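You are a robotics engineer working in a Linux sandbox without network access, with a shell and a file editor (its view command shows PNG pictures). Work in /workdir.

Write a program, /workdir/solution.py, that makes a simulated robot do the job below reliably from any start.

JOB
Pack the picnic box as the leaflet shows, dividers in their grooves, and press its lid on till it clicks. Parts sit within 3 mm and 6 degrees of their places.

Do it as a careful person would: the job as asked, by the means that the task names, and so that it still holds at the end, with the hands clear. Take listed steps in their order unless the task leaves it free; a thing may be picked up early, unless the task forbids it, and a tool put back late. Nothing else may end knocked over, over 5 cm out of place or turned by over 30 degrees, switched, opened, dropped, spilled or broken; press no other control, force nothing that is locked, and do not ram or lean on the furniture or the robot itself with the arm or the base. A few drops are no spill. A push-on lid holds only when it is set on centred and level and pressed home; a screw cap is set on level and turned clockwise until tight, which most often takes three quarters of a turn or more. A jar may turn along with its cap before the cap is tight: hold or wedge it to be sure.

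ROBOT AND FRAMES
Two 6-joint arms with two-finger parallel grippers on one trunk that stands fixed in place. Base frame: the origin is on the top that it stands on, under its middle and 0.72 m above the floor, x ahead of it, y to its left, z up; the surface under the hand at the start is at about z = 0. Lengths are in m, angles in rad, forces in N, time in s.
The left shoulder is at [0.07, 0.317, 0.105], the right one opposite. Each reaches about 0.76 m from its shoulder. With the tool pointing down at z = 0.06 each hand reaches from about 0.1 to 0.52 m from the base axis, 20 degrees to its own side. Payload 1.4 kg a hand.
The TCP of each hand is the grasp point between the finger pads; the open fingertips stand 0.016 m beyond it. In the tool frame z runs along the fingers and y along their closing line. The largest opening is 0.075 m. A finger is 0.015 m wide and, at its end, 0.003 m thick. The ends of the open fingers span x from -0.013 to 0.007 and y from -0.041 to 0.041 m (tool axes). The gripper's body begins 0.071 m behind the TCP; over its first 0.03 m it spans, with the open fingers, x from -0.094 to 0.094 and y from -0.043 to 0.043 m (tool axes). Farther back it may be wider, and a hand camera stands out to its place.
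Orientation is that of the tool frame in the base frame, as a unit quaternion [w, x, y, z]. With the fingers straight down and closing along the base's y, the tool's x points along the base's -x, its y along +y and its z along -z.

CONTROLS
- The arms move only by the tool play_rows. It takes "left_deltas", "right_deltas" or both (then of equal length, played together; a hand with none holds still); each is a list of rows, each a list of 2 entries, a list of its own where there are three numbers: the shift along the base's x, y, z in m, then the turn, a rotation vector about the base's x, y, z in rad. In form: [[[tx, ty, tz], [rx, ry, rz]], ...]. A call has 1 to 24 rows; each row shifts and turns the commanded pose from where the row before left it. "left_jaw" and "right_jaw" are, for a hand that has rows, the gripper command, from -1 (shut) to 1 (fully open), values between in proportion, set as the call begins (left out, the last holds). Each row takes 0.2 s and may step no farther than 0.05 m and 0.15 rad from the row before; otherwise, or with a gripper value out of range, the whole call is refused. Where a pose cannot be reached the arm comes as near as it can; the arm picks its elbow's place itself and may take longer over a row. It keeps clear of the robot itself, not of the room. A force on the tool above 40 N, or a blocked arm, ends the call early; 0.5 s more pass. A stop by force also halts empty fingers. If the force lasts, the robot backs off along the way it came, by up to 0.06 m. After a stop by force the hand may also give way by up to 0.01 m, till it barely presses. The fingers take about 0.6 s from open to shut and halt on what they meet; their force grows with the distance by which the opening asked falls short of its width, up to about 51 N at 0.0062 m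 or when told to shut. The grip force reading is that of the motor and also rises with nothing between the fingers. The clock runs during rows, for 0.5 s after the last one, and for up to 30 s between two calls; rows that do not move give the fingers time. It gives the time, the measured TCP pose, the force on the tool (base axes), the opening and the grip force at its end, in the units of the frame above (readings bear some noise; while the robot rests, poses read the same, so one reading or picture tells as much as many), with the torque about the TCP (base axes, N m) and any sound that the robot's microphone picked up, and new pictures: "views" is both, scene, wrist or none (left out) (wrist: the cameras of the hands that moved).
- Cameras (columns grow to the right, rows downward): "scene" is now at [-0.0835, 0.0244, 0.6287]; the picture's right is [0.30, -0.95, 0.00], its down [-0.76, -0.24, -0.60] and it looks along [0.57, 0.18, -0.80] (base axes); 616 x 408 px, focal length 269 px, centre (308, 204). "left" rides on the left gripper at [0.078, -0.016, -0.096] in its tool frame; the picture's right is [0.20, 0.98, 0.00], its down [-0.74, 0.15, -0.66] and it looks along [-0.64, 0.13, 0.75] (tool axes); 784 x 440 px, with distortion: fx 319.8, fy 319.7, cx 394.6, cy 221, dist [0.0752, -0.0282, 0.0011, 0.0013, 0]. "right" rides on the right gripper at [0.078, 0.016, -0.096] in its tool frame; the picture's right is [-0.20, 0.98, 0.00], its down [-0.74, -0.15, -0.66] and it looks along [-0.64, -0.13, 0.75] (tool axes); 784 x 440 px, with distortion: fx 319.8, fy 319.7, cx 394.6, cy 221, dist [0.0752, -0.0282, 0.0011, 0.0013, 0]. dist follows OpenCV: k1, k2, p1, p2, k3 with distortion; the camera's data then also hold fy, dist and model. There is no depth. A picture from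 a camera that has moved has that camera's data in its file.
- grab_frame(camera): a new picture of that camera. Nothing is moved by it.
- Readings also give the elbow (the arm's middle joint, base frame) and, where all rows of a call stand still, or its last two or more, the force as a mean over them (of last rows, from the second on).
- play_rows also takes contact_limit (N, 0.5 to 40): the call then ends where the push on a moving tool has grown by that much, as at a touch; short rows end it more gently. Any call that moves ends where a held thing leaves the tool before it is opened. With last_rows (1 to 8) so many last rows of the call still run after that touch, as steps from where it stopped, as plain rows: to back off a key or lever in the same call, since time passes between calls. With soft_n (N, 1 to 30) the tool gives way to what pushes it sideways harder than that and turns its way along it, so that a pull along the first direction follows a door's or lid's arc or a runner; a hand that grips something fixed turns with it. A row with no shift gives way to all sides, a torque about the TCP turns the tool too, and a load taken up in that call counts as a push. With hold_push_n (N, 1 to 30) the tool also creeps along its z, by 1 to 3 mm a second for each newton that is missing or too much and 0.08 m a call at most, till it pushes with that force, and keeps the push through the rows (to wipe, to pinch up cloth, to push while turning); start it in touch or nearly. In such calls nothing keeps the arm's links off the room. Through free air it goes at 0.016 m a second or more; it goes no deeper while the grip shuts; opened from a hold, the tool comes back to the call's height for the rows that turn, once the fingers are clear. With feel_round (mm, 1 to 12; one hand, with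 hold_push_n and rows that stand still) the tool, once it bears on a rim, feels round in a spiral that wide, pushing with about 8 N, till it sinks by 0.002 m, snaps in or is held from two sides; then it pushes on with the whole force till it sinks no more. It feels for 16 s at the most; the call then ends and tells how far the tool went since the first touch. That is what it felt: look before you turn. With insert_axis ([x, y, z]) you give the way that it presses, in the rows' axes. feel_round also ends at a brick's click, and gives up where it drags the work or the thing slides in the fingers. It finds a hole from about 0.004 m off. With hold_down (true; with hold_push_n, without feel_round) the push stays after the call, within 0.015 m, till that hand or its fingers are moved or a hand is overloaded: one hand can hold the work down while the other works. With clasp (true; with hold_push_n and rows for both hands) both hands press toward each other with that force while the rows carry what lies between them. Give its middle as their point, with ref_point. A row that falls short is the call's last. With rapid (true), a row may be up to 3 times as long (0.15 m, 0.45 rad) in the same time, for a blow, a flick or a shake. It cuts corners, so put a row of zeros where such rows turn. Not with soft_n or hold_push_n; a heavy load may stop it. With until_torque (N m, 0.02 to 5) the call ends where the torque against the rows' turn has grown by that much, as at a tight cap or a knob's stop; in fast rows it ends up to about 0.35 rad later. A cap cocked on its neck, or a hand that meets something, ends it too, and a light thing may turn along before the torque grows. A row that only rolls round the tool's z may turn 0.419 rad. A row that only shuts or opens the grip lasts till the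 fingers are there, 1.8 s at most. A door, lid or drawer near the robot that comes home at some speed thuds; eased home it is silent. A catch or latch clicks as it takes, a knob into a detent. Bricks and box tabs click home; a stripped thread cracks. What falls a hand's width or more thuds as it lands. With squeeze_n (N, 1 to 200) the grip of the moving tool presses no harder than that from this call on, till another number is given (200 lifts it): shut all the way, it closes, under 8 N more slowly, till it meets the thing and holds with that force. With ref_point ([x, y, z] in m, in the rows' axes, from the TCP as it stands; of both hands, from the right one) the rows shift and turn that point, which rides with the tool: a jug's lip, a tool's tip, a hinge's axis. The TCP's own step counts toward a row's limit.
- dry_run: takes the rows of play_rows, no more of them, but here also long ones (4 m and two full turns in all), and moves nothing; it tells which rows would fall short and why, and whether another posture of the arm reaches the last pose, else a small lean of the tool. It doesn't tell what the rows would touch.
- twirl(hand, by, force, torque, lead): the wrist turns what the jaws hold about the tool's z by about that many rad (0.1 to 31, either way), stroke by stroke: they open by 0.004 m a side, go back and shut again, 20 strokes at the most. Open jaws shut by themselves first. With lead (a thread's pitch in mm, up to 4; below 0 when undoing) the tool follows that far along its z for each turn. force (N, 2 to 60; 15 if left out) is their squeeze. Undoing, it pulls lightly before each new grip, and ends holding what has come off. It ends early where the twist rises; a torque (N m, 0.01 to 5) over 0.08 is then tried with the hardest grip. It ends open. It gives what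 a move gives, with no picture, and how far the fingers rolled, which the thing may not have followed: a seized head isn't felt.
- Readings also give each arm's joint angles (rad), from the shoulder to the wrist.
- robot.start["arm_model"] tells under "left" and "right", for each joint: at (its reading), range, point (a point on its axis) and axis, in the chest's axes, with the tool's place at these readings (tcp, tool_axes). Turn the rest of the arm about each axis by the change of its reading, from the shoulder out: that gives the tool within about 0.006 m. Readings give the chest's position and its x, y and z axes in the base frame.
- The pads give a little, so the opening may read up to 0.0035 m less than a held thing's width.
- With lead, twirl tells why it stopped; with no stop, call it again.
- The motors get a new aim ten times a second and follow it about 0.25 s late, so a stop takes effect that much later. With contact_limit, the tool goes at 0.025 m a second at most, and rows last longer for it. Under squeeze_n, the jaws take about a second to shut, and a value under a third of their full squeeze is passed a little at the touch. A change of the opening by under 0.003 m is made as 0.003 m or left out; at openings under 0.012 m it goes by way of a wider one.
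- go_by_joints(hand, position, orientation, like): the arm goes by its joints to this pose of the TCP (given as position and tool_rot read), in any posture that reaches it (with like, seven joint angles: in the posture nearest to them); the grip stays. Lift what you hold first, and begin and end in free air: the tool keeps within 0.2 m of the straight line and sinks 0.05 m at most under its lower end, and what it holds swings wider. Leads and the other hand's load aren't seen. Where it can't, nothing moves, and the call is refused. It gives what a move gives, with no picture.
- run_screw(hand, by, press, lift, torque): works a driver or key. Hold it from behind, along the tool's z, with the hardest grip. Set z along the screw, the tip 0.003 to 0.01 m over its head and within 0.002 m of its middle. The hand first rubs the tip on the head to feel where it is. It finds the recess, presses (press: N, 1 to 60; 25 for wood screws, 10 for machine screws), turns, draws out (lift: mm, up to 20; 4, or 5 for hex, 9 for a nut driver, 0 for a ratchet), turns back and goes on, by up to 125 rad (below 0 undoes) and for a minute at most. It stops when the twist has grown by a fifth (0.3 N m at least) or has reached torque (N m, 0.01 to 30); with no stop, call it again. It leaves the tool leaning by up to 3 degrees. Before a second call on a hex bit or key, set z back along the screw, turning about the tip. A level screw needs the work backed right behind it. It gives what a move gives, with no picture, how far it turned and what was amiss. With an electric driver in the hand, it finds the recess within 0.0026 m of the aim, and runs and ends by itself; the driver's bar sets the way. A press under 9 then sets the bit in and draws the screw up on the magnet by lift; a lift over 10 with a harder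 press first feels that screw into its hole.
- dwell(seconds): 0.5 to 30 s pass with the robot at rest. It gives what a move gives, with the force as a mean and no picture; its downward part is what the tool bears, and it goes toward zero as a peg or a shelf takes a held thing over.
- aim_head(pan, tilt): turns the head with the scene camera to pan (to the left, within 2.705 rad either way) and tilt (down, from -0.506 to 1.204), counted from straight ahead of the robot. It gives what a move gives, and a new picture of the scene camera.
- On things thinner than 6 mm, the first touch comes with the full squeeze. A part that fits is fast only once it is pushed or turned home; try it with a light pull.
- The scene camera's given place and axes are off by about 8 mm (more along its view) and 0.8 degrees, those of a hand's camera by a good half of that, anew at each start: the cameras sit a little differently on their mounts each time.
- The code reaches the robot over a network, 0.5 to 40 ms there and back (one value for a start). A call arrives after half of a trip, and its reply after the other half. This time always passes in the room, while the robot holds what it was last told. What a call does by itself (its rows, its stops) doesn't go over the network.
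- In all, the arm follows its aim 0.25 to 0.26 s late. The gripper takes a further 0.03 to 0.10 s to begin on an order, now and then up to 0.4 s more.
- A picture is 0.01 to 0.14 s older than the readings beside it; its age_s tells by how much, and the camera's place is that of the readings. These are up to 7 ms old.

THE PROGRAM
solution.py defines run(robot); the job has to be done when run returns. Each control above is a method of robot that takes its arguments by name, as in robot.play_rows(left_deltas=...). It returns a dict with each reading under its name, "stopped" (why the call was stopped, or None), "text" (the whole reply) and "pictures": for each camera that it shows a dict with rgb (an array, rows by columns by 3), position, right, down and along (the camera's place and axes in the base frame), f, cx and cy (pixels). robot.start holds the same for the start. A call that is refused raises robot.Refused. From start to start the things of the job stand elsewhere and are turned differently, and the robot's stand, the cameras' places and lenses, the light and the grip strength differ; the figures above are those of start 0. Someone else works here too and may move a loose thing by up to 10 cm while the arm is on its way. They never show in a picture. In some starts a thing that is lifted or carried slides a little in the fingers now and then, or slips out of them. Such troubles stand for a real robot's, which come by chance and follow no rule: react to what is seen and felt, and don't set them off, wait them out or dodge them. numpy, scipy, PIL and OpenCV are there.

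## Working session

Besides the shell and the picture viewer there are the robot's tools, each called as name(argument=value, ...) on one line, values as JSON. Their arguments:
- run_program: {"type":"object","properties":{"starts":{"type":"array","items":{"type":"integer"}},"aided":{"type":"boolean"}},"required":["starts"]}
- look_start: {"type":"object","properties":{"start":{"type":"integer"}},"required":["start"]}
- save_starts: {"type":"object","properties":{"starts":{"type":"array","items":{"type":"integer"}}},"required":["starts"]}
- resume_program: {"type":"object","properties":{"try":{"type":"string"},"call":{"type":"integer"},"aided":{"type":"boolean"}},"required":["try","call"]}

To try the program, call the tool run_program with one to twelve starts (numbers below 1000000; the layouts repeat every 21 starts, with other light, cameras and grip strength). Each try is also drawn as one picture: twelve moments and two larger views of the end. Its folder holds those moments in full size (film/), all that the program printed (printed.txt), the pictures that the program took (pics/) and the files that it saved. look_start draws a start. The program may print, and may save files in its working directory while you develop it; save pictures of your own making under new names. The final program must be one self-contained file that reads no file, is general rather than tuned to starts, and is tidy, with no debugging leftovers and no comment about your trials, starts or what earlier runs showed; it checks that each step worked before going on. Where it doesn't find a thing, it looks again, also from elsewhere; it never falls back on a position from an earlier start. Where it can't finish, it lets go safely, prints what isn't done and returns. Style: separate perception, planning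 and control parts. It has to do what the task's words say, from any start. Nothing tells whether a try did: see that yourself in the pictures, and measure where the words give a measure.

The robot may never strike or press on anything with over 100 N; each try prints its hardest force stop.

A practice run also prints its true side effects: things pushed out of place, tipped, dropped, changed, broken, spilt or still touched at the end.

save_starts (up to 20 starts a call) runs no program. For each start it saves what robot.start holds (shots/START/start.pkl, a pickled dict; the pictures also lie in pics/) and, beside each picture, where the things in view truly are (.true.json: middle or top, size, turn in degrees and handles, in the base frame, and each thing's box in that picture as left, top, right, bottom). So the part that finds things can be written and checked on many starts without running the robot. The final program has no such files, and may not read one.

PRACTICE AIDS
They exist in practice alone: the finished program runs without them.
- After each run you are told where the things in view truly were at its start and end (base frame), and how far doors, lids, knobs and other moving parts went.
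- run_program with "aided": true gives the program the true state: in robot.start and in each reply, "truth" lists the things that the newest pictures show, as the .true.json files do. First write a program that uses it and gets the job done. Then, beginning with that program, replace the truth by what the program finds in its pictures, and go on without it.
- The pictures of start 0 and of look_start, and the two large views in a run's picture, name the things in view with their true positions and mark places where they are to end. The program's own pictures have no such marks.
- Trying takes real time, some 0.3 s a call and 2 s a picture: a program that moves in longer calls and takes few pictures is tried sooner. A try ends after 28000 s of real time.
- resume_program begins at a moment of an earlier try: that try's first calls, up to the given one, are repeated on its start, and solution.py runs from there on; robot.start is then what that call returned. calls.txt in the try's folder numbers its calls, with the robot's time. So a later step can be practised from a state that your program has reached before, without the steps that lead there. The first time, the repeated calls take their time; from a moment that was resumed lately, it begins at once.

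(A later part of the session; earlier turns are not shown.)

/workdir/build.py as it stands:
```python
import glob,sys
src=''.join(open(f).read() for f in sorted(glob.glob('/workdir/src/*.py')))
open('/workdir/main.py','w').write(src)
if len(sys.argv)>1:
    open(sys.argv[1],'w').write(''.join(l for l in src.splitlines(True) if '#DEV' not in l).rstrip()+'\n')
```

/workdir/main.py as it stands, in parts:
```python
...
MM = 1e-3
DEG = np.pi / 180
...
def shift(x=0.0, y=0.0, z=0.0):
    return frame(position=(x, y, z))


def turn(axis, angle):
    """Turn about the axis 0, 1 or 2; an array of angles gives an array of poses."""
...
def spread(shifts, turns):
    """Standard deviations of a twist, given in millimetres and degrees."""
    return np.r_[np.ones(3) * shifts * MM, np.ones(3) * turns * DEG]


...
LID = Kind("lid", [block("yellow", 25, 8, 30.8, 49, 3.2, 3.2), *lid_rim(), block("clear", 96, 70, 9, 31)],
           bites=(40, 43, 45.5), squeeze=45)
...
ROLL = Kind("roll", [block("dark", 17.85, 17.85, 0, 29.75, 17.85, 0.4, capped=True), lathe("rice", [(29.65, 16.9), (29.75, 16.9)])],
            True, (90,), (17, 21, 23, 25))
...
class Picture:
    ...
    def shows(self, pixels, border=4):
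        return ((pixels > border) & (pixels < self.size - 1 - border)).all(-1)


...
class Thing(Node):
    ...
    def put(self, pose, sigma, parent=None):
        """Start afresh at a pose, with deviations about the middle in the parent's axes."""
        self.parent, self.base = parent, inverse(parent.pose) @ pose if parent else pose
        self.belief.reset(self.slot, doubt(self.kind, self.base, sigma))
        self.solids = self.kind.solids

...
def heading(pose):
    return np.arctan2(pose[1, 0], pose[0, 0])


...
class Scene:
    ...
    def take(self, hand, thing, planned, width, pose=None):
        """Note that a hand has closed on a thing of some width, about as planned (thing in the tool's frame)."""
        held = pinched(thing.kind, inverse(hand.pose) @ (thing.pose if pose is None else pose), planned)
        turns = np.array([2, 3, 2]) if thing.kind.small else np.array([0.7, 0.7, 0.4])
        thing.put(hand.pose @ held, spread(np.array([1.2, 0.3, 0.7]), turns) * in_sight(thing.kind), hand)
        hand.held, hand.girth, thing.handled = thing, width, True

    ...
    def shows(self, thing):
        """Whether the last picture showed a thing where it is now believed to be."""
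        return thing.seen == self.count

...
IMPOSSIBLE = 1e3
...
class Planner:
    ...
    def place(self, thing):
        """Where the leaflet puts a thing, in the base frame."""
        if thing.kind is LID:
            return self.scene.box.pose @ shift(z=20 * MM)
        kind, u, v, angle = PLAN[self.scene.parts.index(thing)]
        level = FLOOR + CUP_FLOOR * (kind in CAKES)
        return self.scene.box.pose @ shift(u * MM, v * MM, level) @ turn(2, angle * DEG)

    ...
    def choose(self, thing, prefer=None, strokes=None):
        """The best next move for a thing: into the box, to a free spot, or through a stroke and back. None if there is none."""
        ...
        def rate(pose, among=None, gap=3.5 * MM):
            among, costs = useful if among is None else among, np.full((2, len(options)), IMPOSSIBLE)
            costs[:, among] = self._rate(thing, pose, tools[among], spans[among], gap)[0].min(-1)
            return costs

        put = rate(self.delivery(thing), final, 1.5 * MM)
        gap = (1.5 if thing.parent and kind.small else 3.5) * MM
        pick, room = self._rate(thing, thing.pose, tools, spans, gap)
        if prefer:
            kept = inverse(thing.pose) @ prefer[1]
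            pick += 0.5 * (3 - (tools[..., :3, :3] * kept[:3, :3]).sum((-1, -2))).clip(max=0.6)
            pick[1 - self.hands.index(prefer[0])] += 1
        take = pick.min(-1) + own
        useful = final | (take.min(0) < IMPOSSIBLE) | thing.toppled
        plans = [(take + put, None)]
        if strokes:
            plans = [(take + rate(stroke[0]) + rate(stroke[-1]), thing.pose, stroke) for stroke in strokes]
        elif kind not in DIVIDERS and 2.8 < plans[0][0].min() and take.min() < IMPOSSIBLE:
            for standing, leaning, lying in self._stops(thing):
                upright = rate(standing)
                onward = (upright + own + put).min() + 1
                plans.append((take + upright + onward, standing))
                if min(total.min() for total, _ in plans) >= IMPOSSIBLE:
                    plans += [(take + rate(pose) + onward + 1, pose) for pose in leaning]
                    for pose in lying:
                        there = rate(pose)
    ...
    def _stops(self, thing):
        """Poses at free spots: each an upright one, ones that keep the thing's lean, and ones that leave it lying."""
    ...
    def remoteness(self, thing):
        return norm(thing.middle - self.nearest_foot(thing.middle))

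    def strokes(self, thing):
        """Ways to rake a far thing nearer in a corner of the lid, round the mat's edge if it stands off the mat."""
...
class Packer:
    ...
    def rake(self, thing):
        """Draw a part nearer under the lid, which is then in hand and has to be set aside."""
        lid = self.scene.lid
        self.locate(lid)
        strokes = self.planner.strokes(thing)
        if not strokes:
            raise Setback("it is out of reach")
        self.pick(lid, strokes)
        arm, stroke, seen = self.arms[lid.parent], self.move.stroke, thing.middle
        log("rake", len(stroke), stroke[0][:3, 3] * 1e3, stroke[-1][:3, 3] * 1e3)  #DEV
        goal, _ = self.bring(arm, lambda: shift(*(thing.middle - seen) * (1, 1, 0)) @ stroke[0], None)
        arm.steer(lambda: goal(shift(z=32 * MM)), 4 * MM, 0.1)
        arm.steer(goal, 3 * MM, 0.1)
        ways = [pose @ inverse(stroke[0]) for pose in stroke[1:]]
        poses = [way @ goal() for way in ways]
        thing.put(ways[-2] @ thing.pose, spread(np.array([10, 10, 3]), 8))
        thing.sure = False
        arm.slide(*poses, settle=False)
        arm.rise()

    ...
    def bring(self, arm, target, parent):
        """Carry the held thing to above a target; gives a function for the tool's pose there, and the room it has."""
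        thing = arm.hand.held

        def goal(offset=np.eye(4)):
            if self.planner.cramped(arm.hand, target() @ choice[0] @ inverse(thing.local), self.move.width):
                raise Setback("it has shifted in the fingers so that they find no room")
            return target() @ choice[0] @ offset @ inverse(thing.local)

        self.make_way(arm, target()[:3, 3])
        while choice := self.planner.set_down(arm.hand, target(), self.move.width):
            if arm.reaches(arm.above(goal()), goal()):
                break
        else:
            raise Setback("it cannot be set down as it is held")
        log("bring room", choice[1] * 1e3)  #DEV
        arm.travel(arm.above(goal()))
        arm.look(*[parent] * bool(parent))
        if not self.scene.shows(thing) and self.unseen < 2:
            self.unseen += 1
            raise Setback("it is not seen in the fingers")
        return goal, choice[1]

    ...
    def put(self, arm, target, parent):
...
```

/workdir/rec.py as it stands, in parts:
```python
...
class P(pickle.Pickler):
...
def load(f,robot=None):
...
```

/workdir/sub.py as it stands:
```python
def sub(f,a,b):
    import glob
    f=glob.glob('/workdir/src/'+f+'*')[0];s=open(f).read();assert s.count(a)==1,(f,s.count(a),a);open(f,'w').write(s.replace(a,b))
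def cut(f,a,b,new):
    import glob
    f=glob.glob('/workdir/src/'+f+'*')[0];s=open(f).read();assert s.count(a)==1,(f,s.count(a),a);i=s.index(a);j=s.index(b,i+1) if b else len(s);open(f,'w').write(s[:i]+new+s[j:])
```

```bash
cd /workdir && cat > chk.py <<'EOF'
"""chk.py < lines 'start boxx boxy yaw  LD SD 4 rolls 2 cups 2 cakes 2 omelettes bottle' (mm): worst true misfits"""
import sys,numpy as np
PL=[('LD',0,19),('SD',16,-24.5),*[('ro',u,43.8) for u in(-63,-21,21,63)],('cu',-64,-25),('cu',-13,-25),('ca',-64,-25),('ca',-13,-25),('om',32.5,-25),('om',53.9,-25),('bo',80,-25)]
for l in sys.stdin:
    v=[float(x) for x in l.replace(',',' ').split()]
    if not v: continue
    a=np.radians(v[3]);R=np.array([[np.cos(a),np.sin(a)],[-np.sin(a),np.cos(a)]]);P=(np.reshape(v[4:],(-1,2))-v[1:3])@R.T
    e=[(min(np.hypot(*(p-q[1:])) for q in PL if q[0]==k[0]),k[0]) for p,k in zip(P,PL)]
    print(int(v[0]),len(P),' '.join('%s %.1f'%(k,d) for d,k in sorted(e)[::-1][:3]))
EOF
python3 chk.py <<'EOF'
200 394 239 -135 407,225 365,245 379,163 412,199 439,222 468,252 422,303 386,265 421,302 384,264 353,233 338,217 320,202
201 394 240 -135 407,227 365,246 381,165 410,194 439,224 468,254 421,303 386,267 422,302 384,268 353,235 339,219 320,201
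202 391 235 -135 404,222 362,242 376,160 407,190 435,221 466,249 419,298 382,262 419,299 382,263 351,231 335,216 315,197
203 393 238 -135 407,225 364,245 381,163 410,193 438,223 469,252 422,301 386,265 421,302 386,266 338,217 352,233 319,200
204 392 236 -135.6 406,223 363,243 377,161 407,191 437,219 467,250 421,298 385,263 420,298 384,263 353,230 336,215 317,198
205 394 239 -135 408,226 365,245 409,193 380,163 439,225 470,253 423,303 386,267 423,302 385,267 338,219 353,233 321,201
206 359 -107 -90 378,-108 334,-123 403,-129 403,-172 402,-45 402,-87 335,-42 334,-94 335,-44 333,-96 333,-139 334,-163 333,-187
208 392 237 -135 405,223 363,243 378,162 438,221 408,192 468,251 420,300 385,264 420,300 384,264 336,218 353,232 318,199
209 394 239 -135 407,226 365,245 410,193 439,223 469,253 380,163 422,302 385,267 421,300 385,265 353,233 338,217 319,202
210 392 236 -135 404,223 363,243 407,190 436,221 467,251 378,161 420,300 384,264 420,298 384,264 335,215 351,231 318,198
211 393 237 -135 406,223 363,243 380,162 408,192 468,250 439,220 421,300 384,264 421,300 385,261 336,215 352,230 319,198
EOF
```

```text
200 13 ro 6.1 ca 2.4 bo 1.9
201 13 ca 1.9 ro 1.6 ca 1.0
202 13 ro 2.8 bo 2.0 ro 1.5
203 13 ca 1.9 ro 1.7 cu 1.5
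204 13 om 2.0 ro 1.4 cu 1.2
205 13 ro 2.3 cu 1.8 bo 1.5
206 13 ca 2.2 om 2.1 ro 2.0
208 13 om 1.7 cu 1.5 om 1.5
209 13 bo 2.0 ca 2.0 om 1.6
210 13 ro 2.1 ro 1.5 LD 1.5
211 13 ca 2.9 om 2.0 om 1.7
```

View /workdir/runs/043_start200/film.png

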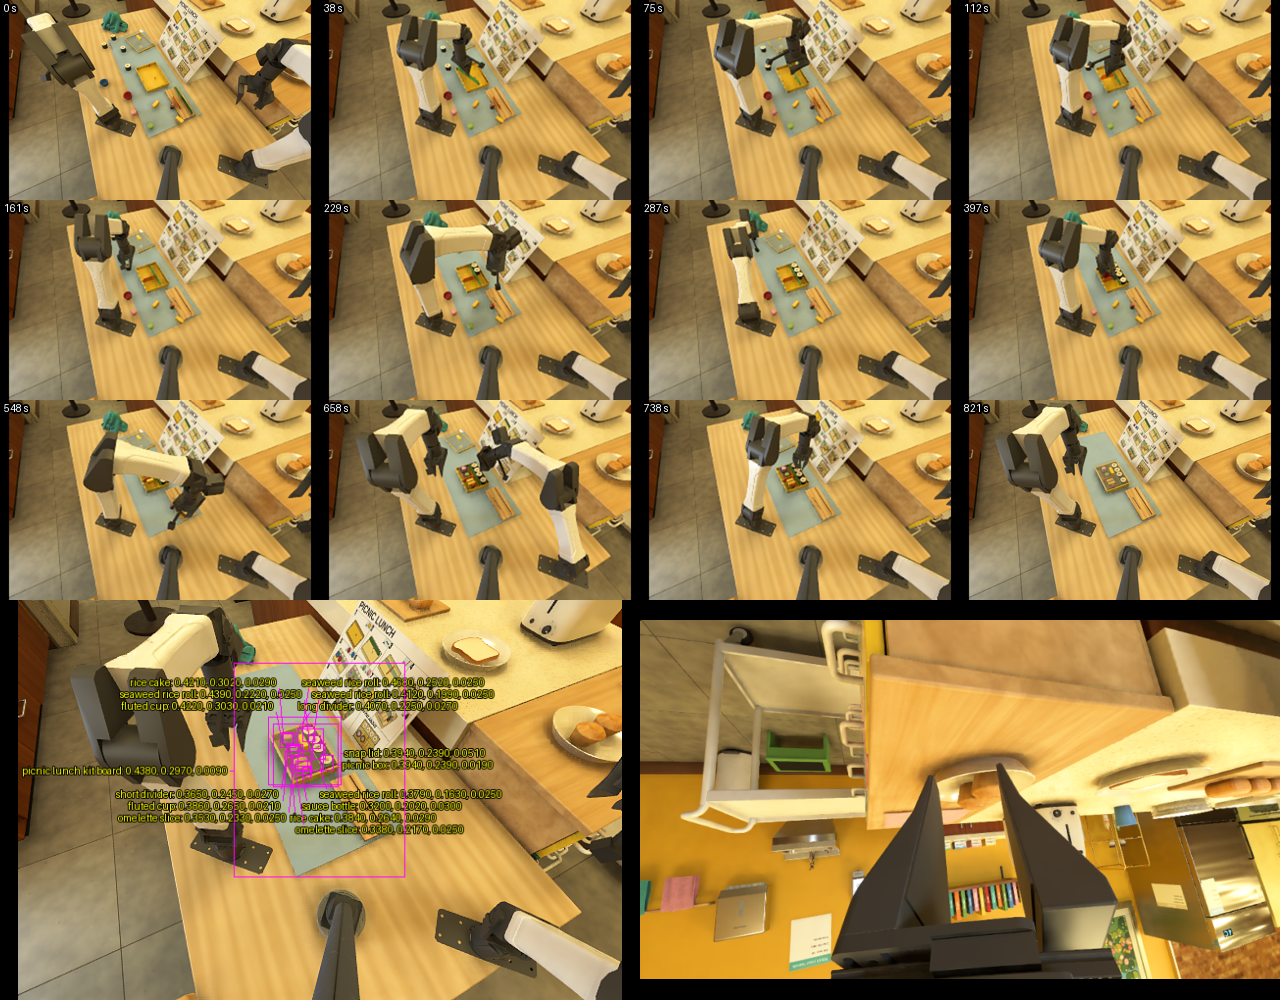

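View /workdir/runs/043_start207/film.png

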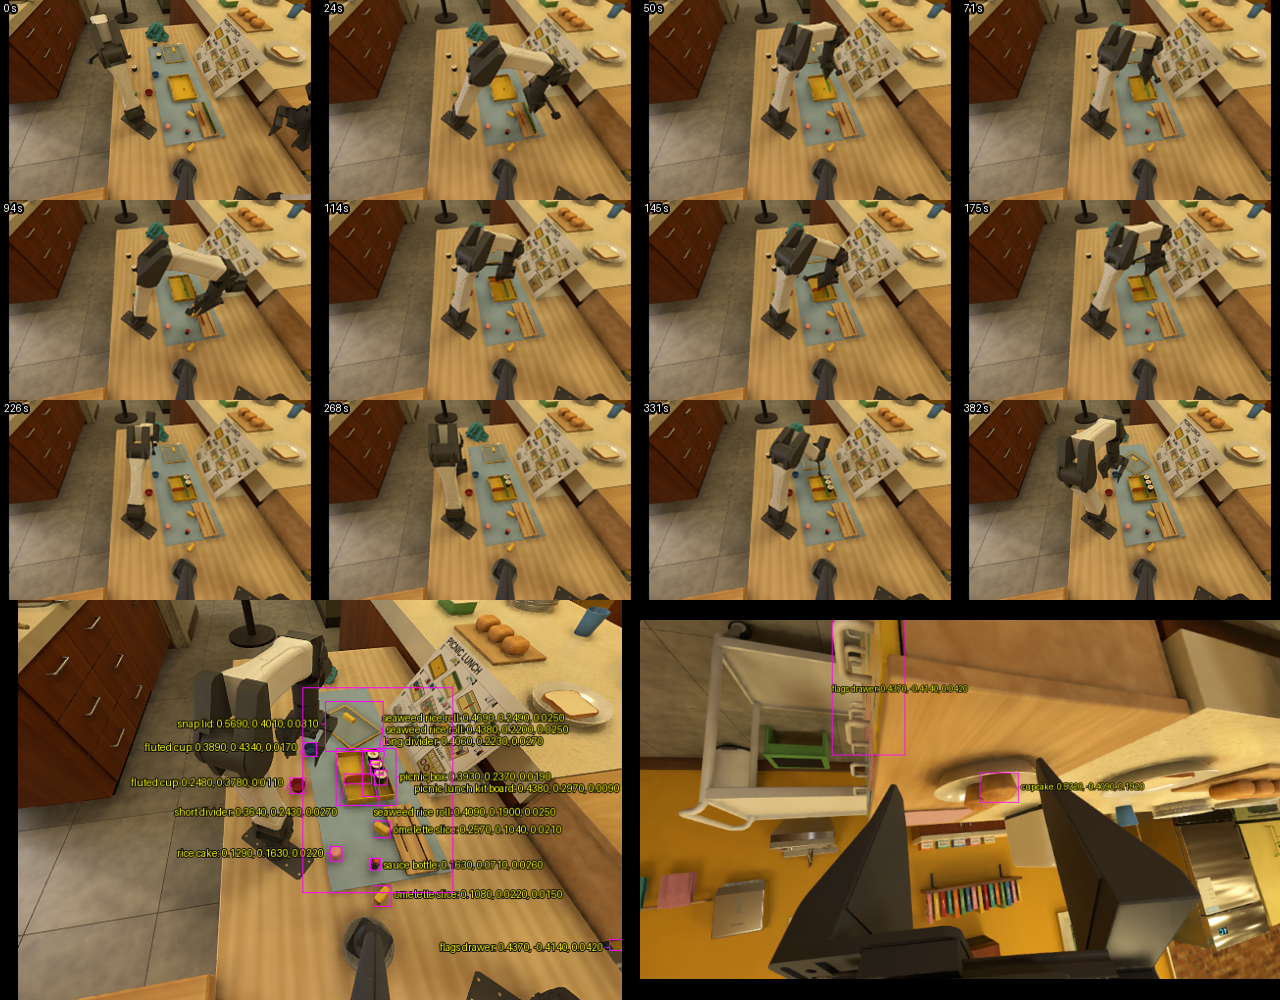

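```bash
cd /workdir && cat > sheet.py <<'EOF'
"""sheet.py run first last scale cols: contact sheet of a run's own pictures"""
import sys,glob,cv2,numpy as np
n,s=sys.argv[1].split('.');a,b=int(sys.argv[2]),int(sys.argv[3]);k=float(sys.argv[4]);c=int(sys.argv[5]);st=int(sys.argv[6]) if len(sys.argv)>6 else 1
F=[f for f in sorted(glob.glob(f'runs/{int(n):03d}_start{s}/pics/*.png')) if a<=int(f.split('/')[-1].split('_')[0])<=b][::st]
W,H=int(784*k),int(440*k);S=np.zeros((H*((len(F)+c-1)//c),W*c,3),'u1')
for i,f in enumerate(F):
    im=cv2.resize(cv2.imread(f),(W,H),interpolation=cv2.INTER_AREA);cv2.putText(im,f.split('/')[-1][:5],(3,14),0,.5,(255,255,255),1);S[i//c*H:i//c*H+H,i%c*W:i%c*W+W]=im
cv2.imwrite('v/a.png',S);print(len(F))
EOF
ls runs/043_start207/pics/*.png | wc -l; ls runs/043_start207/pics/*.png | tail -3; ls runs/043_start200/pics/*.png | tail -2; python3 sheet.py 43.207 200 290 0.34 6
```

```text
99
runs/043_start207/pics/314_left.png
runs/043_start207/pics/317_left.png
runs/043_start207/pics/320_left.png
runs/043_start200/pics/647_left.png
runs/043_start200/pics/654_left.png
28
```

View /workdir/v/a.png

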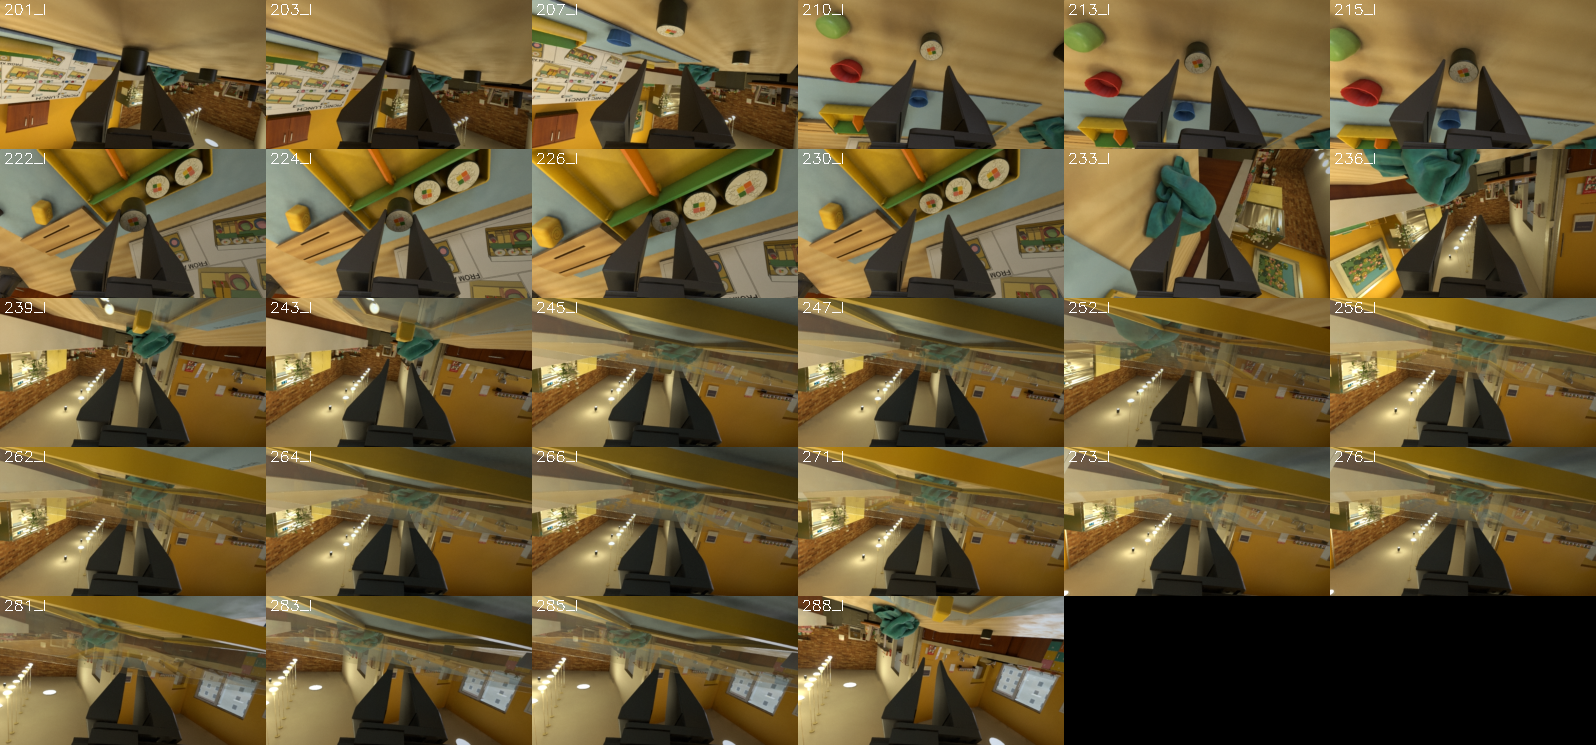

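```bash
cd /workdir && python3 sheet.py 43.207 286 330 0.42 4; ls runs/043_start207/pics/*.png | tail -9 | xargs -n1 basename | tr '\n' ' '; awk '$1>=250' runs/043_start207/calls.txt | awk '{printf "%s:%s ", $1, substr($4,1,4)}'; echo; python3 lg.py 42.165 | cut -c1-900; for s in 162 166 150 167; do python3 lg.py 42.$s | cut -c1-700; done; python3 lg.py 42.166 | cut -c700-1500
```

```text
11
295_left.png 298_left.png 301_left.png 304_left.png 307_left.png 310_left.png 314_left.png 317_left.png 320_left.png 250:grab 251:play 252:play 253:grab 254:dry_ 255:play 256:grab 257:dry_ 258:play 259:grab 260:dry_ 261:play 262:grab 263:dry_ 264:play 265:grab 266:dry_ 267:play 268:grab 269:dry_ 270:play 271:grab 272:dry_ 273:play 274:grab 275:dry_ 276:play 277:grab 278:dry_ 279:play 280:grab 281:dry_ 282:play 283:grab 284:play 285:play 
## 165 | 0 box  | 6 LD l0° h0.6 =0.21 | 54 SD l0° h-0.6 =0.09 | 101 roll l10° =0.28 | 127 roll l30° =0.20 | 154 roll l30° =0.15 | 179 roll l52°> !the hand does not get where it | 191 roll l55°> !the hand does not get where it | 206 roll l56°> !the hand does not get where it | 221 roll l47°> | 249 lid =aside | 258 roll l54°> =aside | 277 roll l0° =0.16 | 302 BC l1° =0.09 | 324 RC l3° =0.47 | 344 PC l3° =0.21 | 365 GC l2° =0.65[-1.6 -1.1 0. -0.5 0.2 0.] | 390 GC ok0.65 | 390 OM l19° =0.21 | 411 OM l40°> !the OM is not where it was | 414 OM l10° =0.42 | 448 BO l10° =0.31 | 470 box .19 .14 .17 .19 .15 .17 .13 .44 .19 .91 .11 .56 .31 | 476 GC l0° =0.38 | 503 box .20 .14 .19 .20 .17 .17 .16 .42 .21 .51 .14 .62 .30 | 509 lid l47°> =aside | 531 lid l20° =0.27
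## 162 | 0 box  | 6 LD l10° h0.3 =0.15 | 56 SD l0° h-0.1 =0.23 | 103 roll l10° =0.21 | 128 roll l30° =0.36 | 155 roll l30° =0.45 | 180 roll l47°> | 204 lid =aside | 213 roll l47°> =aside | 235 roll l0° =0.13 | 258 BC l11° =0.21 | 280 RC l16°> =aside | 299 RC l10° =0.07 | 319 PC l0° =0.22 | 344 GC l36°> =aside | 366 GC l0° =0.27 | 387 OM l14° =0.07 | 409 OM l10° =0.28 | 432 BO l10° =0.09 | 456 box .23 .14 .29 .46 .53 .17 .32 .16 .23 .39 .09 .37 .07 | 462 lid l47°> =aside | 482 lid l20° =0.26
## 166 | 0 box  | 6 LD l10° h1.8 =0.31 | 54 SD l0° h-1. =0.16 | 97 roll l10° !the roll is not where it was | 100 roll l30° =0.73[1. -2. -0. -0.2 0.1 -0.] | 130 roll l10° =0.08 | 157 roll l20° =0.15 | 180 roll l55°> !the roll is not where it was | 199 roll l0° =0.10 | 224 roll l54°> =aside | 311 roll l0° =0.12 | 332 BC l9° =0.16 | 358 RC l35°> b =aside | 377 RC l0° =0.27 | 397 PC l1° =0.16 | 422 GC l15° =0.32 | 447 OM l14° =0.26 | 470 OM l10° =0.34 | 499 BO l10° =0.14 | 519 box .23 .09 .09 .13 .15 .15 .20 .20 .34 .45 .33 .42 .19 | 525 lid | 536 lid l59°> !it is not seen in the fingers | 556 lid !it is not seen in the fingers | 561 lid =aside | 570 lid l20° =0.20
## 150 | 0 box  | 6 LD l10° !stopped in row 7 (left hand):  | 20 LD l10° !the LD is not where it was | 35 LD l10° h-0.8 !it has not found its second gr | 88 LD h-1.5 =4.50[2.9 8.7 1.2 -4.3 -9. 2.1] | 124 LD l12° h3.8 h6.1 h4. !it has not found its first gro | 160 LD h-0.8 !it has not found its second gr | 198 LD !it is not seen in the fingers+ | 216 LD !there is no free spot for it+ | 218 LD
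## 167 | 0 box  | 6 LD l0° h-0.1 =0.10 | 50 SD l0° h-0. =0.07 | 95 roll l21° =0.40 | 121 roll l30° =0.40 | 144 roll l53°> | 168 lid =aside | 177 roll l46°> =aside | 206 roll l0° =0.15 | 227 roll l1° !no grip reaches it | 282 BC =aside | 291 roll l0° =0.18 | 315 BC l9° =0.30 | 335 RC l2° =0.46 | 357 PC l1° =0.22 | 383 GC l0° =0.23 | 406 OM l15° =0.21 | 431 OM l19° =0.11 | 461 BO l10° =0.14 | 483 box .15 .09 .47 .56 .22 .16 .40 .48 .35 .33 .12 .23 .14 | 489 lid l47°> =aside | 509 lid l20° =0.31
```

View /workdir/v/a.png

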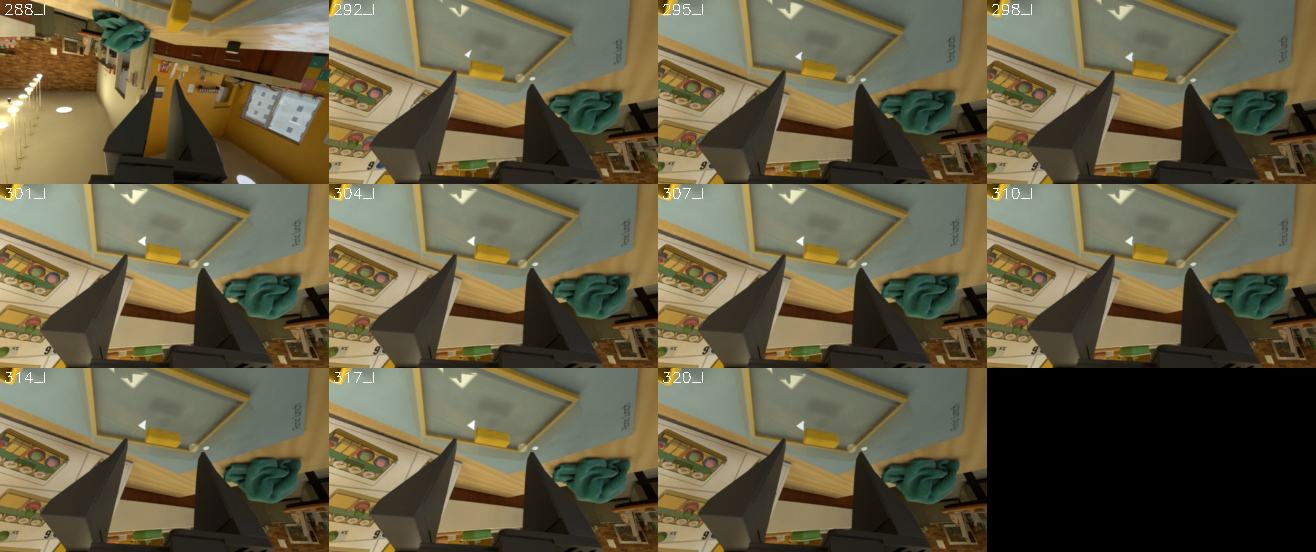

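```bash
cd /workdir && cat > e.py <<'EOF'
from sub import *
sub('e','''        useful = final | (take.min(0) < IMPOSSIBLE) | thing.toppled
''','''        useful = final | (take.min(0) < IMPOSSIBLE) | thing.toppled | bool(strokes)
''')
sub('e','''            plans = [(take + rate(stroke[0]) + rate(stroke[-1]), thing.pose, stroke) for stroke in strokes]
''','''            sweeps = [rate(stroke[0]) + rate(stroke[-1]) for stroke in strokes]
            plans = [(take + sweep, thing.pose, stroke) for sweep, stroke in zip(sweeps, strokes)]
            for standing, _, _ in self._stops(thing) if (take + sweeps).min() >= IMPOSSIBLE else ():
                upright = rate(standing)
                plans.append((take + upright + (upright + own + sweeps).min(), standing))
''')
sub('f','''        arm, stroke, seen = self.arms[lid.parent], self.move.stroke, thing.middle
''','''        arm, stroke, seen = self.arms[lid.parent], self.move.stroke, thing.middle
        if stroke is None:      # the lid has to stand elsewhere first
            return
''')
sub('f','''        if not self.scene.shows(thing) and self.unseen < 2:
''','''        if not self.scene.shows(thing) and self.unseen < 2 and (parent or thing.kind is not LID):
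''')
EOF
python3 e.py; python3 build.py; ls runs/042_start165/snap/cp02[0-9]*; cat > a.py <<'EOF'
import rec,glob,time
from main import *
np.set_printoptions(linewidth=200,suppress=True,precision=1)
pk=rec.load('runs/042_start165/snap/cp0221.pkl');sc=pk.scene;P=pk.planner
r=sc.parts[5];print(r.middle*1e3,P.remoteness(r),sc.lid.middle*1e3)
for x,y,a in ((.654,.463,-135),(.569,.401,-107),(.569,.401,-75),(.66,.47,-100)):
    sc.lid.put(shift(x,y,.006)@turn(2,a*DEG),spread(1,1));t0=time.time()
    m=P.choose(r);st=P.strokes(r);q=P.choose(sc.lid,None,st)
    print(x,y,a,'roll',m and m.cost,len(st),q and (q.cost,q.stroke is not None,q.spot[:3,3]*1e3,heading(q.spot)/DEG),'%.1f'%(time.time()-t0))
    if q and q.stroke is None:
        sc.lid.put(q.spot,spread(1,1));q=P.choose(sc.lid,None,P.strokes(r));print('   then',q and (q.cost,q.stroke is not None))
pk=rec.load('runs/042_start162/snap/cp0462.pkl');sc=pk.scene;P=pk.planner
print([ (k,round(v,1)) for k,v in zip(('h','r'),(ROLL.height*1e3,ROLL.half[0]*1e3))])
for i in (2,3,4,5):
  r=sc.parts[i];home=r.pose;out=[]
  for du,dv in ((-5.4,-2.8),(-5,0),(5,2),(0,-4),(0,4),(3.5,-3.5),(-3,3)):
    r.put(P.place(r)@shift(du*MM,dv*MM),spread(1,1),sc.box);m=P.choose(r)
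    out.append('%s'%('None' if m is None else '%.1f/%.1f%s'%(m.cost[0],m.cost[1]*1e3,'' if m.spot is None else 's')))
  r.put(home,spread(1,1),sc.box);print(i,out)
EOF
python3 a.py; python3 sheet.py 43.200 540 660 0.34 6
```

```text
runs/042_start165/snap/cp0206.pkl
runs/042_start165/snap/cp0221.pkl
runs/042_start165/snap/cp0249.pkl
runs/042_start165/snap/cp0258.pkl
runs/042_start165/snap/cp0277.pkl
[674.5 652.5  19.2] 0.6973873890558296 [651.5 465.7  31.3]
0.654 0.463 -135 roll (np.float64(9.680245850870643), np.float64(0.00393576482987495)) 1 ((np.float64(4.137730390387506), np.float64(0.003265932780334567)), True, array([654., 463.,   6.]), np.float64(-135.0)) 4.2
0.569 0.401 -107 roll (np.float64(9.680245850870643), np.float64(0.00393576482987495)) 1 ((np.float64(4.089381818481803), np.float64(0.003265932780334567)), True, array([569., 401.,   6.]), np.float64(-107.0)) 4.0
0.569 0.401 -75 roll (np.float64(9.680245850870643), np.float64(0.00393576482987495)) 1 ((np.float64(6.777533314956077), np.float64(0.003265932780334567)), True, array([569., 401.,   6.]), np.float64(-75.0)) 3.4
0.66 0.47 -100 roll (np.float64(9.680245850870643), np.float64(0.00393576482987495)) 1 ((np.float64(7.2548192584530975), np.float64(0.0032701270980619243)), True, array([660., 470.,   6.]), np.float64(-100.0)) 3.3
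[('h', np.float64(29.8)), ('r', np.float64(17.8))]
2 ['2.9/1.0', '2.7/1.4', '3.5/0.3', 'None', '2.5/1.8', 'None', '2.2/2.8']
3 ['None', '4.1/0.4', '3.4/0.3', 'None', '3.7/0.8', 'None', '3.6/0.2']
4 ['6.6/1.1s', '3.4/0.7', '4.0/0.2', '6.1/0.3s', '3.6/0.8', 'None', '3.0/1.4']
5 ['5.3/0.7s', '2.4/0.9', '2.0/1.6', '2.2/1.3', '2.0/1.6', '1.8/2.2', '2.1/1.4']
35
```

View /workdir/v/a.png

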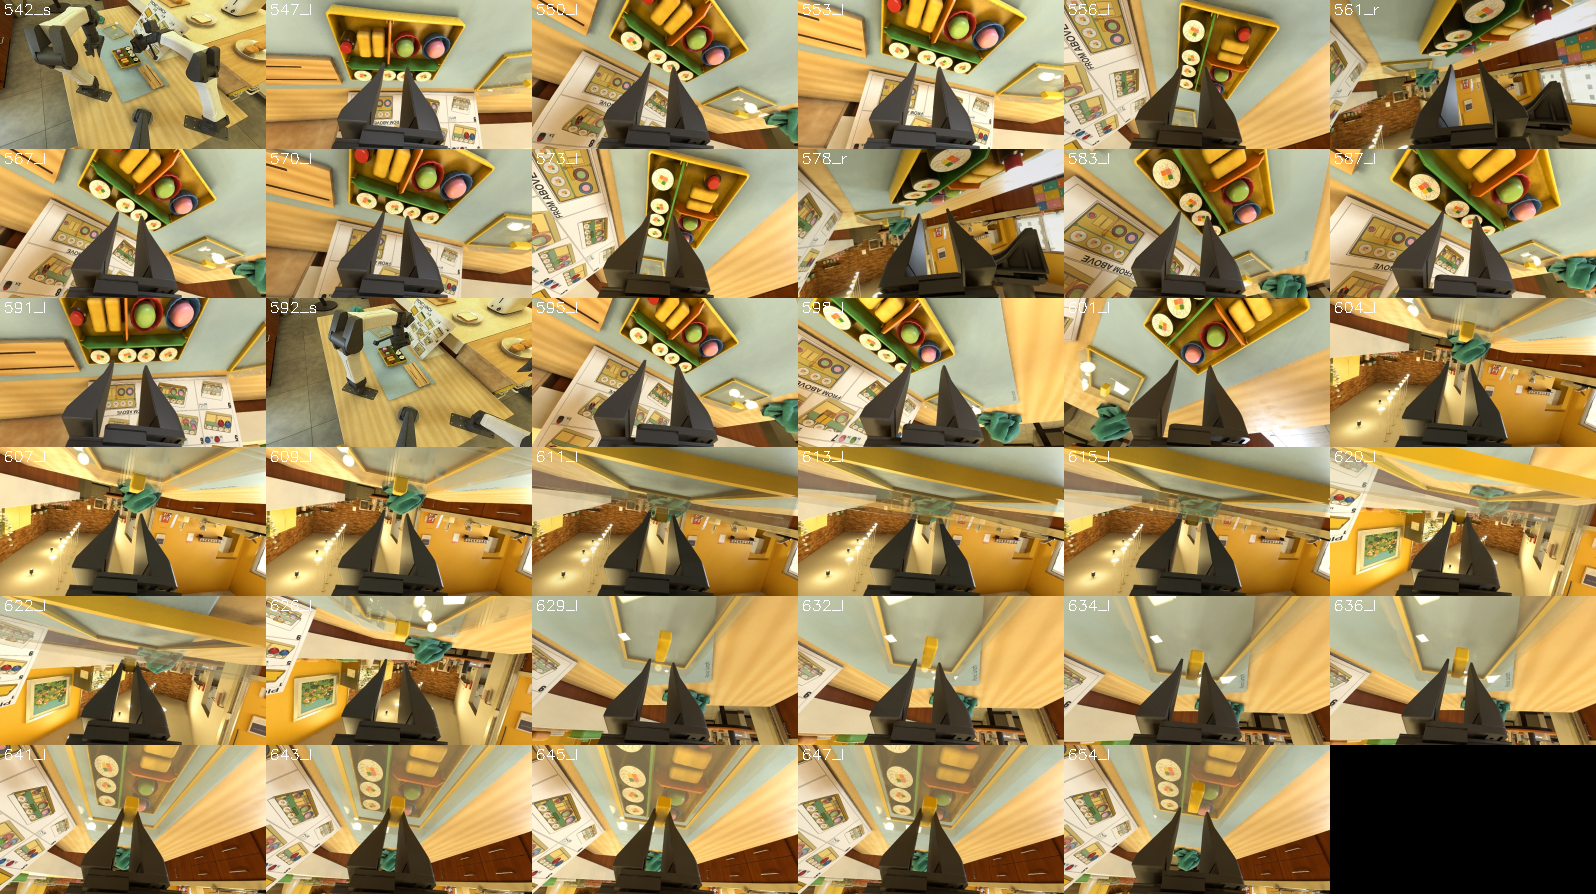

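```bash
cd /workdir && python3 sheet.py 43.207 231 240 0.7 3; cat runs/043_start207/pics/233_left.json | head -c 500; grep -n "" runs/042_start165/dev.txt | awk '$2>=178 && $2<=260' | grep -v "slide\|travel" | cut -d: -f2- | cut -c1-170 | head -70
```

```text
3
{"position": [0.5444, 0.7504, 0.1574], "right": [0.2412, 0.2743, 0.9309], "down": [-0.0925, -0.9483, 0.3034], "along": [0.9661, -0.1593, -0.2033], "f": 319.8, "cx": 394.6, "cy": 221.0, "fy": 319.7, "dist": [0.0752, -0.0282, 0.0011, 0.0013, 0], "model": "radial", "age_s": 0.099} 179  252.2   701   look left 0.5s fingers 0.92/190 | mat 1.00/173 | box 0.93/316 | long divider 0.96/143 | short divider 0.91/58 | roll 0.89/62 | lid 0.87/182
 179  252.2   701 DONE roll 0.15 [-0.4  0.2 -0.   0.3  0.2 -0. ]
 179  252.2   701 ===  roll
 179  252.2   701 PACKED roll 0.15
 179  252.2   701 ===  roll
 179  252.2   706 pick roll left [12.2 10. ] [668.2 659.1  17.9] tilt 52 False
 182  261.7   720   look left 0.1s fingers 0.88/190 | mat 0.90/82 | roll 0.94/96
 185  265.6   730   look left 0.3s fingers 0.90/188 | mat 0.92/104 | roll 0.67/89
 185  265.6   730    miss [ 0.8  0.2 -0.7  2.8 -3.7 19.5]
 187  268.3   736   look left 0.3s fingers 0.91/188 | mat 0.95/140 | WIDE | roll 0.90/78 | WIDE | lid 0.94/124
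 187  268.3   736    miss [ -1.3  -1.6  -0.4  60.3 -44.9   3.8]
 189  270.3   743   look left 0.3s fingers 0.91/188 | mat 0.93/136 | roll 0.91/78 | lid 0.90/110
 189  270.3   743    miss [ 0.9 -0.5 -8.8  9.2  4.2 13.9]
 191  272.1   751   look left 0.3s fingers 0.91/188 | mat 0.95/138 | roll 0.87/79 | lid 0.87/108
 191  272.1   751    miss [  1.5  -0.3 -10.4  -5.6   5.9  -5.5]
 191  272.1   751 SETBACK the hand does not get where it should
 191  272.1   751 ===  roll
 192  274.8   762 pick roll left [9.5 4.7] [672.4 655.   19.1] tilt 55 False
 195  282.1   773   look left 0.1s fingers 0.89/190 | WIDE | roll 0.99/76
 198  287.3   786   look left 0.3s fingers 0.90/188 | mat 0.97/130 | roll 0.73/83
 198  287.3   786    miss [ 2.6 -1.7  2.6 -0.4 -4.5 -1.1]
 200  289.2   791   look left 0.2s fingers 0.89/188 | mat 0.97/109 | roll 0.75/85
 200  289.2   791    miss [ 0.2  0.2 -2.  -1.1  3.  -1.5]
 202  291.8   798   look left 0.4s fingers 0.90/188 | mat 0.91/129 | WIDE | roll 0.90/77 | lid 0.93/164
 202  291.8   798    miss [  0.1  -1.7   2.6  87.2 -76.5   0.8]
 204  293.9   806   look left 0.2s mat 0.90/138 | roll 0.92/79 | WIDE | lid 0.93/110
 204  293.9   806    miss [  2.5   1.6 -13.6   9.7   2.   11.7]
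 206  295.6   812   look left 0.2s mat 0.91/136 | roll 0.94/78 | lid 0.90/112
 206  295.6   812    miss [  2.5   1.5 -13.2   8.8  -2.   -1.9]
 206  295.6   812 SETBACK the hand does not get where it should
 206  295.6   812 ===  roll
 207  298.1   825 pick roll left [8.9 4.1] [672.9 653.1  19.5] tilt 56 False
 210  305.4   837   look left 0.1s WIDE | roll 0.99/75
 213  309.6   849   look left 0.2s mat 0.99/140 | roll 0.73/82
 213  309.6   849    miss [  1.4   0.5   4.7  -0.6 -12.5 -36.1]
 215  311.3   853   look left 0.1s mat 0.98/114 | roll 0.80/85
 215  311.3   853    miss [-0.1  0.5 -0.6 -1.3  0.1 -2.6]
 217  313.7   860   look left 0.2s mat 0.94/127 | WIDE | roll 0.87/76 | WIDE | lid 0.93/133
 217  313.7   860    miss [ -0.2  -0.   -0.1  80.3 -65.9  -1.8]
 219  315.6   866   look left 0.2s mat 0.94/135 | roll 0.88/78 | lid 0.92/116
 219  315.6   866    miss [  2.4   3.1 -11.2  16.8   0.6 -28.3]
 221  317.4   872   look left 0.1s mat 0.95/133 | roll 0.88/76 | lid 0.91/118
 221  317.4   872    miss [  0.7   5.7 -11.1  34.7   8.7  -8. ]
 221  317.4   872 SETBACK the hand does not get where it should
 221  317.4   872 ===  roll
 222  319.8   877 pick lid left [4.1 3.3] [651.5 465.7  31.3] tilt 47 False
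 225  322.2   885   look left 0.3s mat 0.81/156 | lid 0.83/339
 228  324.0   890   look left 0.2s mat 0.97/117 | lid 0.78/343
 228  324.0   890    miss [ 1.8  0.5  1.5 -1.1 -2.6  1.9]
 230  326.2   897   look left 0.3s mat 0.94/132 | lid 0.74/389
 230  326.2   897    miss [-0.6 -1.6 -1.4 -3.9  3.7  1. ]
 232  328.0   904   look left 0.3s mat 0.94/133 | lid 0.78/432
 232  328.0   904    miss [ 1.3 -0.4  1.9  0.1  0.5  1.9]
 234  329.9   910   look left 0.2s mat 0.94/133 | lid 0.79/433
 234  329.9   910    miss [ 1.2  0.3  1.6  1.  -2.9  0.1]
 235  331.2   913  holds 15.2 16.0 [45.6]
 236  333.2   918 rake 11 [603.5 634.3  14. ] [515.7 672.   14. ]
 237  333.2   919 bring room 2.087188754710312
 239  335.1   925   look left 0.2s mat 0.99/75 | roll 0.49/79 | lid 0.92/410
 241  337.2   932   look left 0.2s mat 0.87/115 | roll 0.53/79 | lid 0.91/410
 241  337.2   932    miss [  1.6   2.4   3.7   8.3 -12.2   1.4]
 243  338.9   939   look left 0.2s mat 0.86/108 | roll 0.57/79 | lid 0.90/409
 243  338.9   939    miss [  0.5   3.3   2.1   9.5 -14.    4.7]
 245  340.6   946   look left 0.2s mat 0.81/100 | WIDE | roll 0.79/80 | lid 0.93/409
 245  340.6   946    miss [  1.2  -0.    0.2   5.8 -11.5   1. ]
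 247  343.0   954   look left 0.1s mat 0.93/134 | roll 0.78/59 | lid 0.88/377
 247  343.0   954    miss [ 0.3  1.4  1.1  6.2 -6.4  2.1]
 249  349.6   971 ===  lid
 250  350.7   973  holds 15.2 16.0 [44.6]
 251  350.7   973 bring room 2.0217087090449866
```

View /workdir/v/a.png

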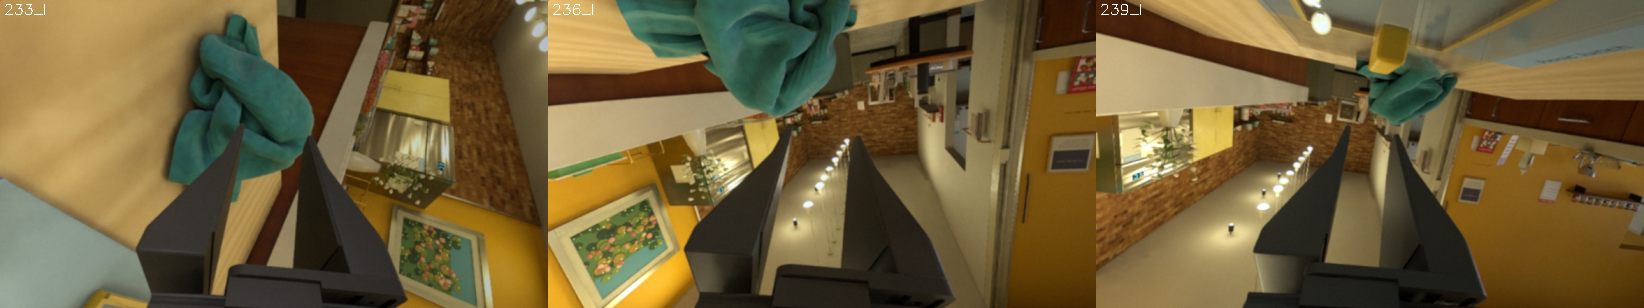

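```bash
cd /workdir && cat > a.py <<'EOF'
import json,glob,cv2,numpy as np
T=[]
for f in sorted(glob.glob('runs/043_start207/pics/*_left.json')):
    n=int(f.split('/')[-1][:3]);d=json.load(open(f));R=np.array([d['right'],d['down'],d['along']]);p=R@(np.array([.67,.65,.018])-d['position'])
    u,v=d['cx']+d['f']*p[0]/p[2],d['cy']+d['f']*p[1]/p[2]
    if 225<n<245 or n==288: print(n,d['position'],d['along'],round(u),round(v),round(p[2],2))
    if n>170 and p[2]>0 and 0<u<784 and 0<v<440:
        im=cv2.imread(f[:-4]+'png');cv2.circle(im,(int(u),int(v)),int(8/p[2]),(255,0,255),2);im=cv2.resize(im,(392,220),interpolation=cv2.INTER_AREA);cv2.putText(im,str(n),(3,14),0,.5,(255,255,255),1);T.append((n,im))
print([n for n,_ in T])
I=[im for n,im in T if n in(180,183,186,190,193,196,199,207,233,236,239,252,256,288,292)][:12];I+=[I[0]*0]*(-len(I)%4)
cv2.imwrite('v/a.png',np.vstack([np.hstack(I[k:k+4]) for k in range(0,len(I),4)]))
EOF
python3 a.py
```

```text
226 [0.3715, 0.2668, 0.1355] [0.2636, -0.6475, -0.715] -1162 1208 -0.09
230 [0.3724, 0.2671, 0.1748] [0.2627, -0.6486, -0.7143] -1876 1831 -0.06
233 [0.5444, 0.7504, 0.1574] [0.9661, -0.1593, -0.2033] 149 301 0.17
236 [0.5269, 0.6393, 0.0936] [0.8196, 0.4551, 0.3481] 159 -147 0.1
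239 [0.5666, 0.3463, 0.0863] [0.5574, 0.793, 0.2458] 538 95 0.28
243 [0.5681, 0.349, 0.0731] [0.55, 0.7968, 0.2501] 531 108 0.28
288 [0.5486, 0.2561, 0.0927] [0.1031, 0.9691, 0.224] 374 69 0.38
[180, 183, 187, 190, 192, 199, 201, 203, 207, 210, 213, 215, 233, 239, 243, 245, 247, 256, 262, 264, 266, 271, 273, 276, 281, 283, 285, 288, 292, 295, 298, 301, 304, 307, 310, 314, 317, 320]
```

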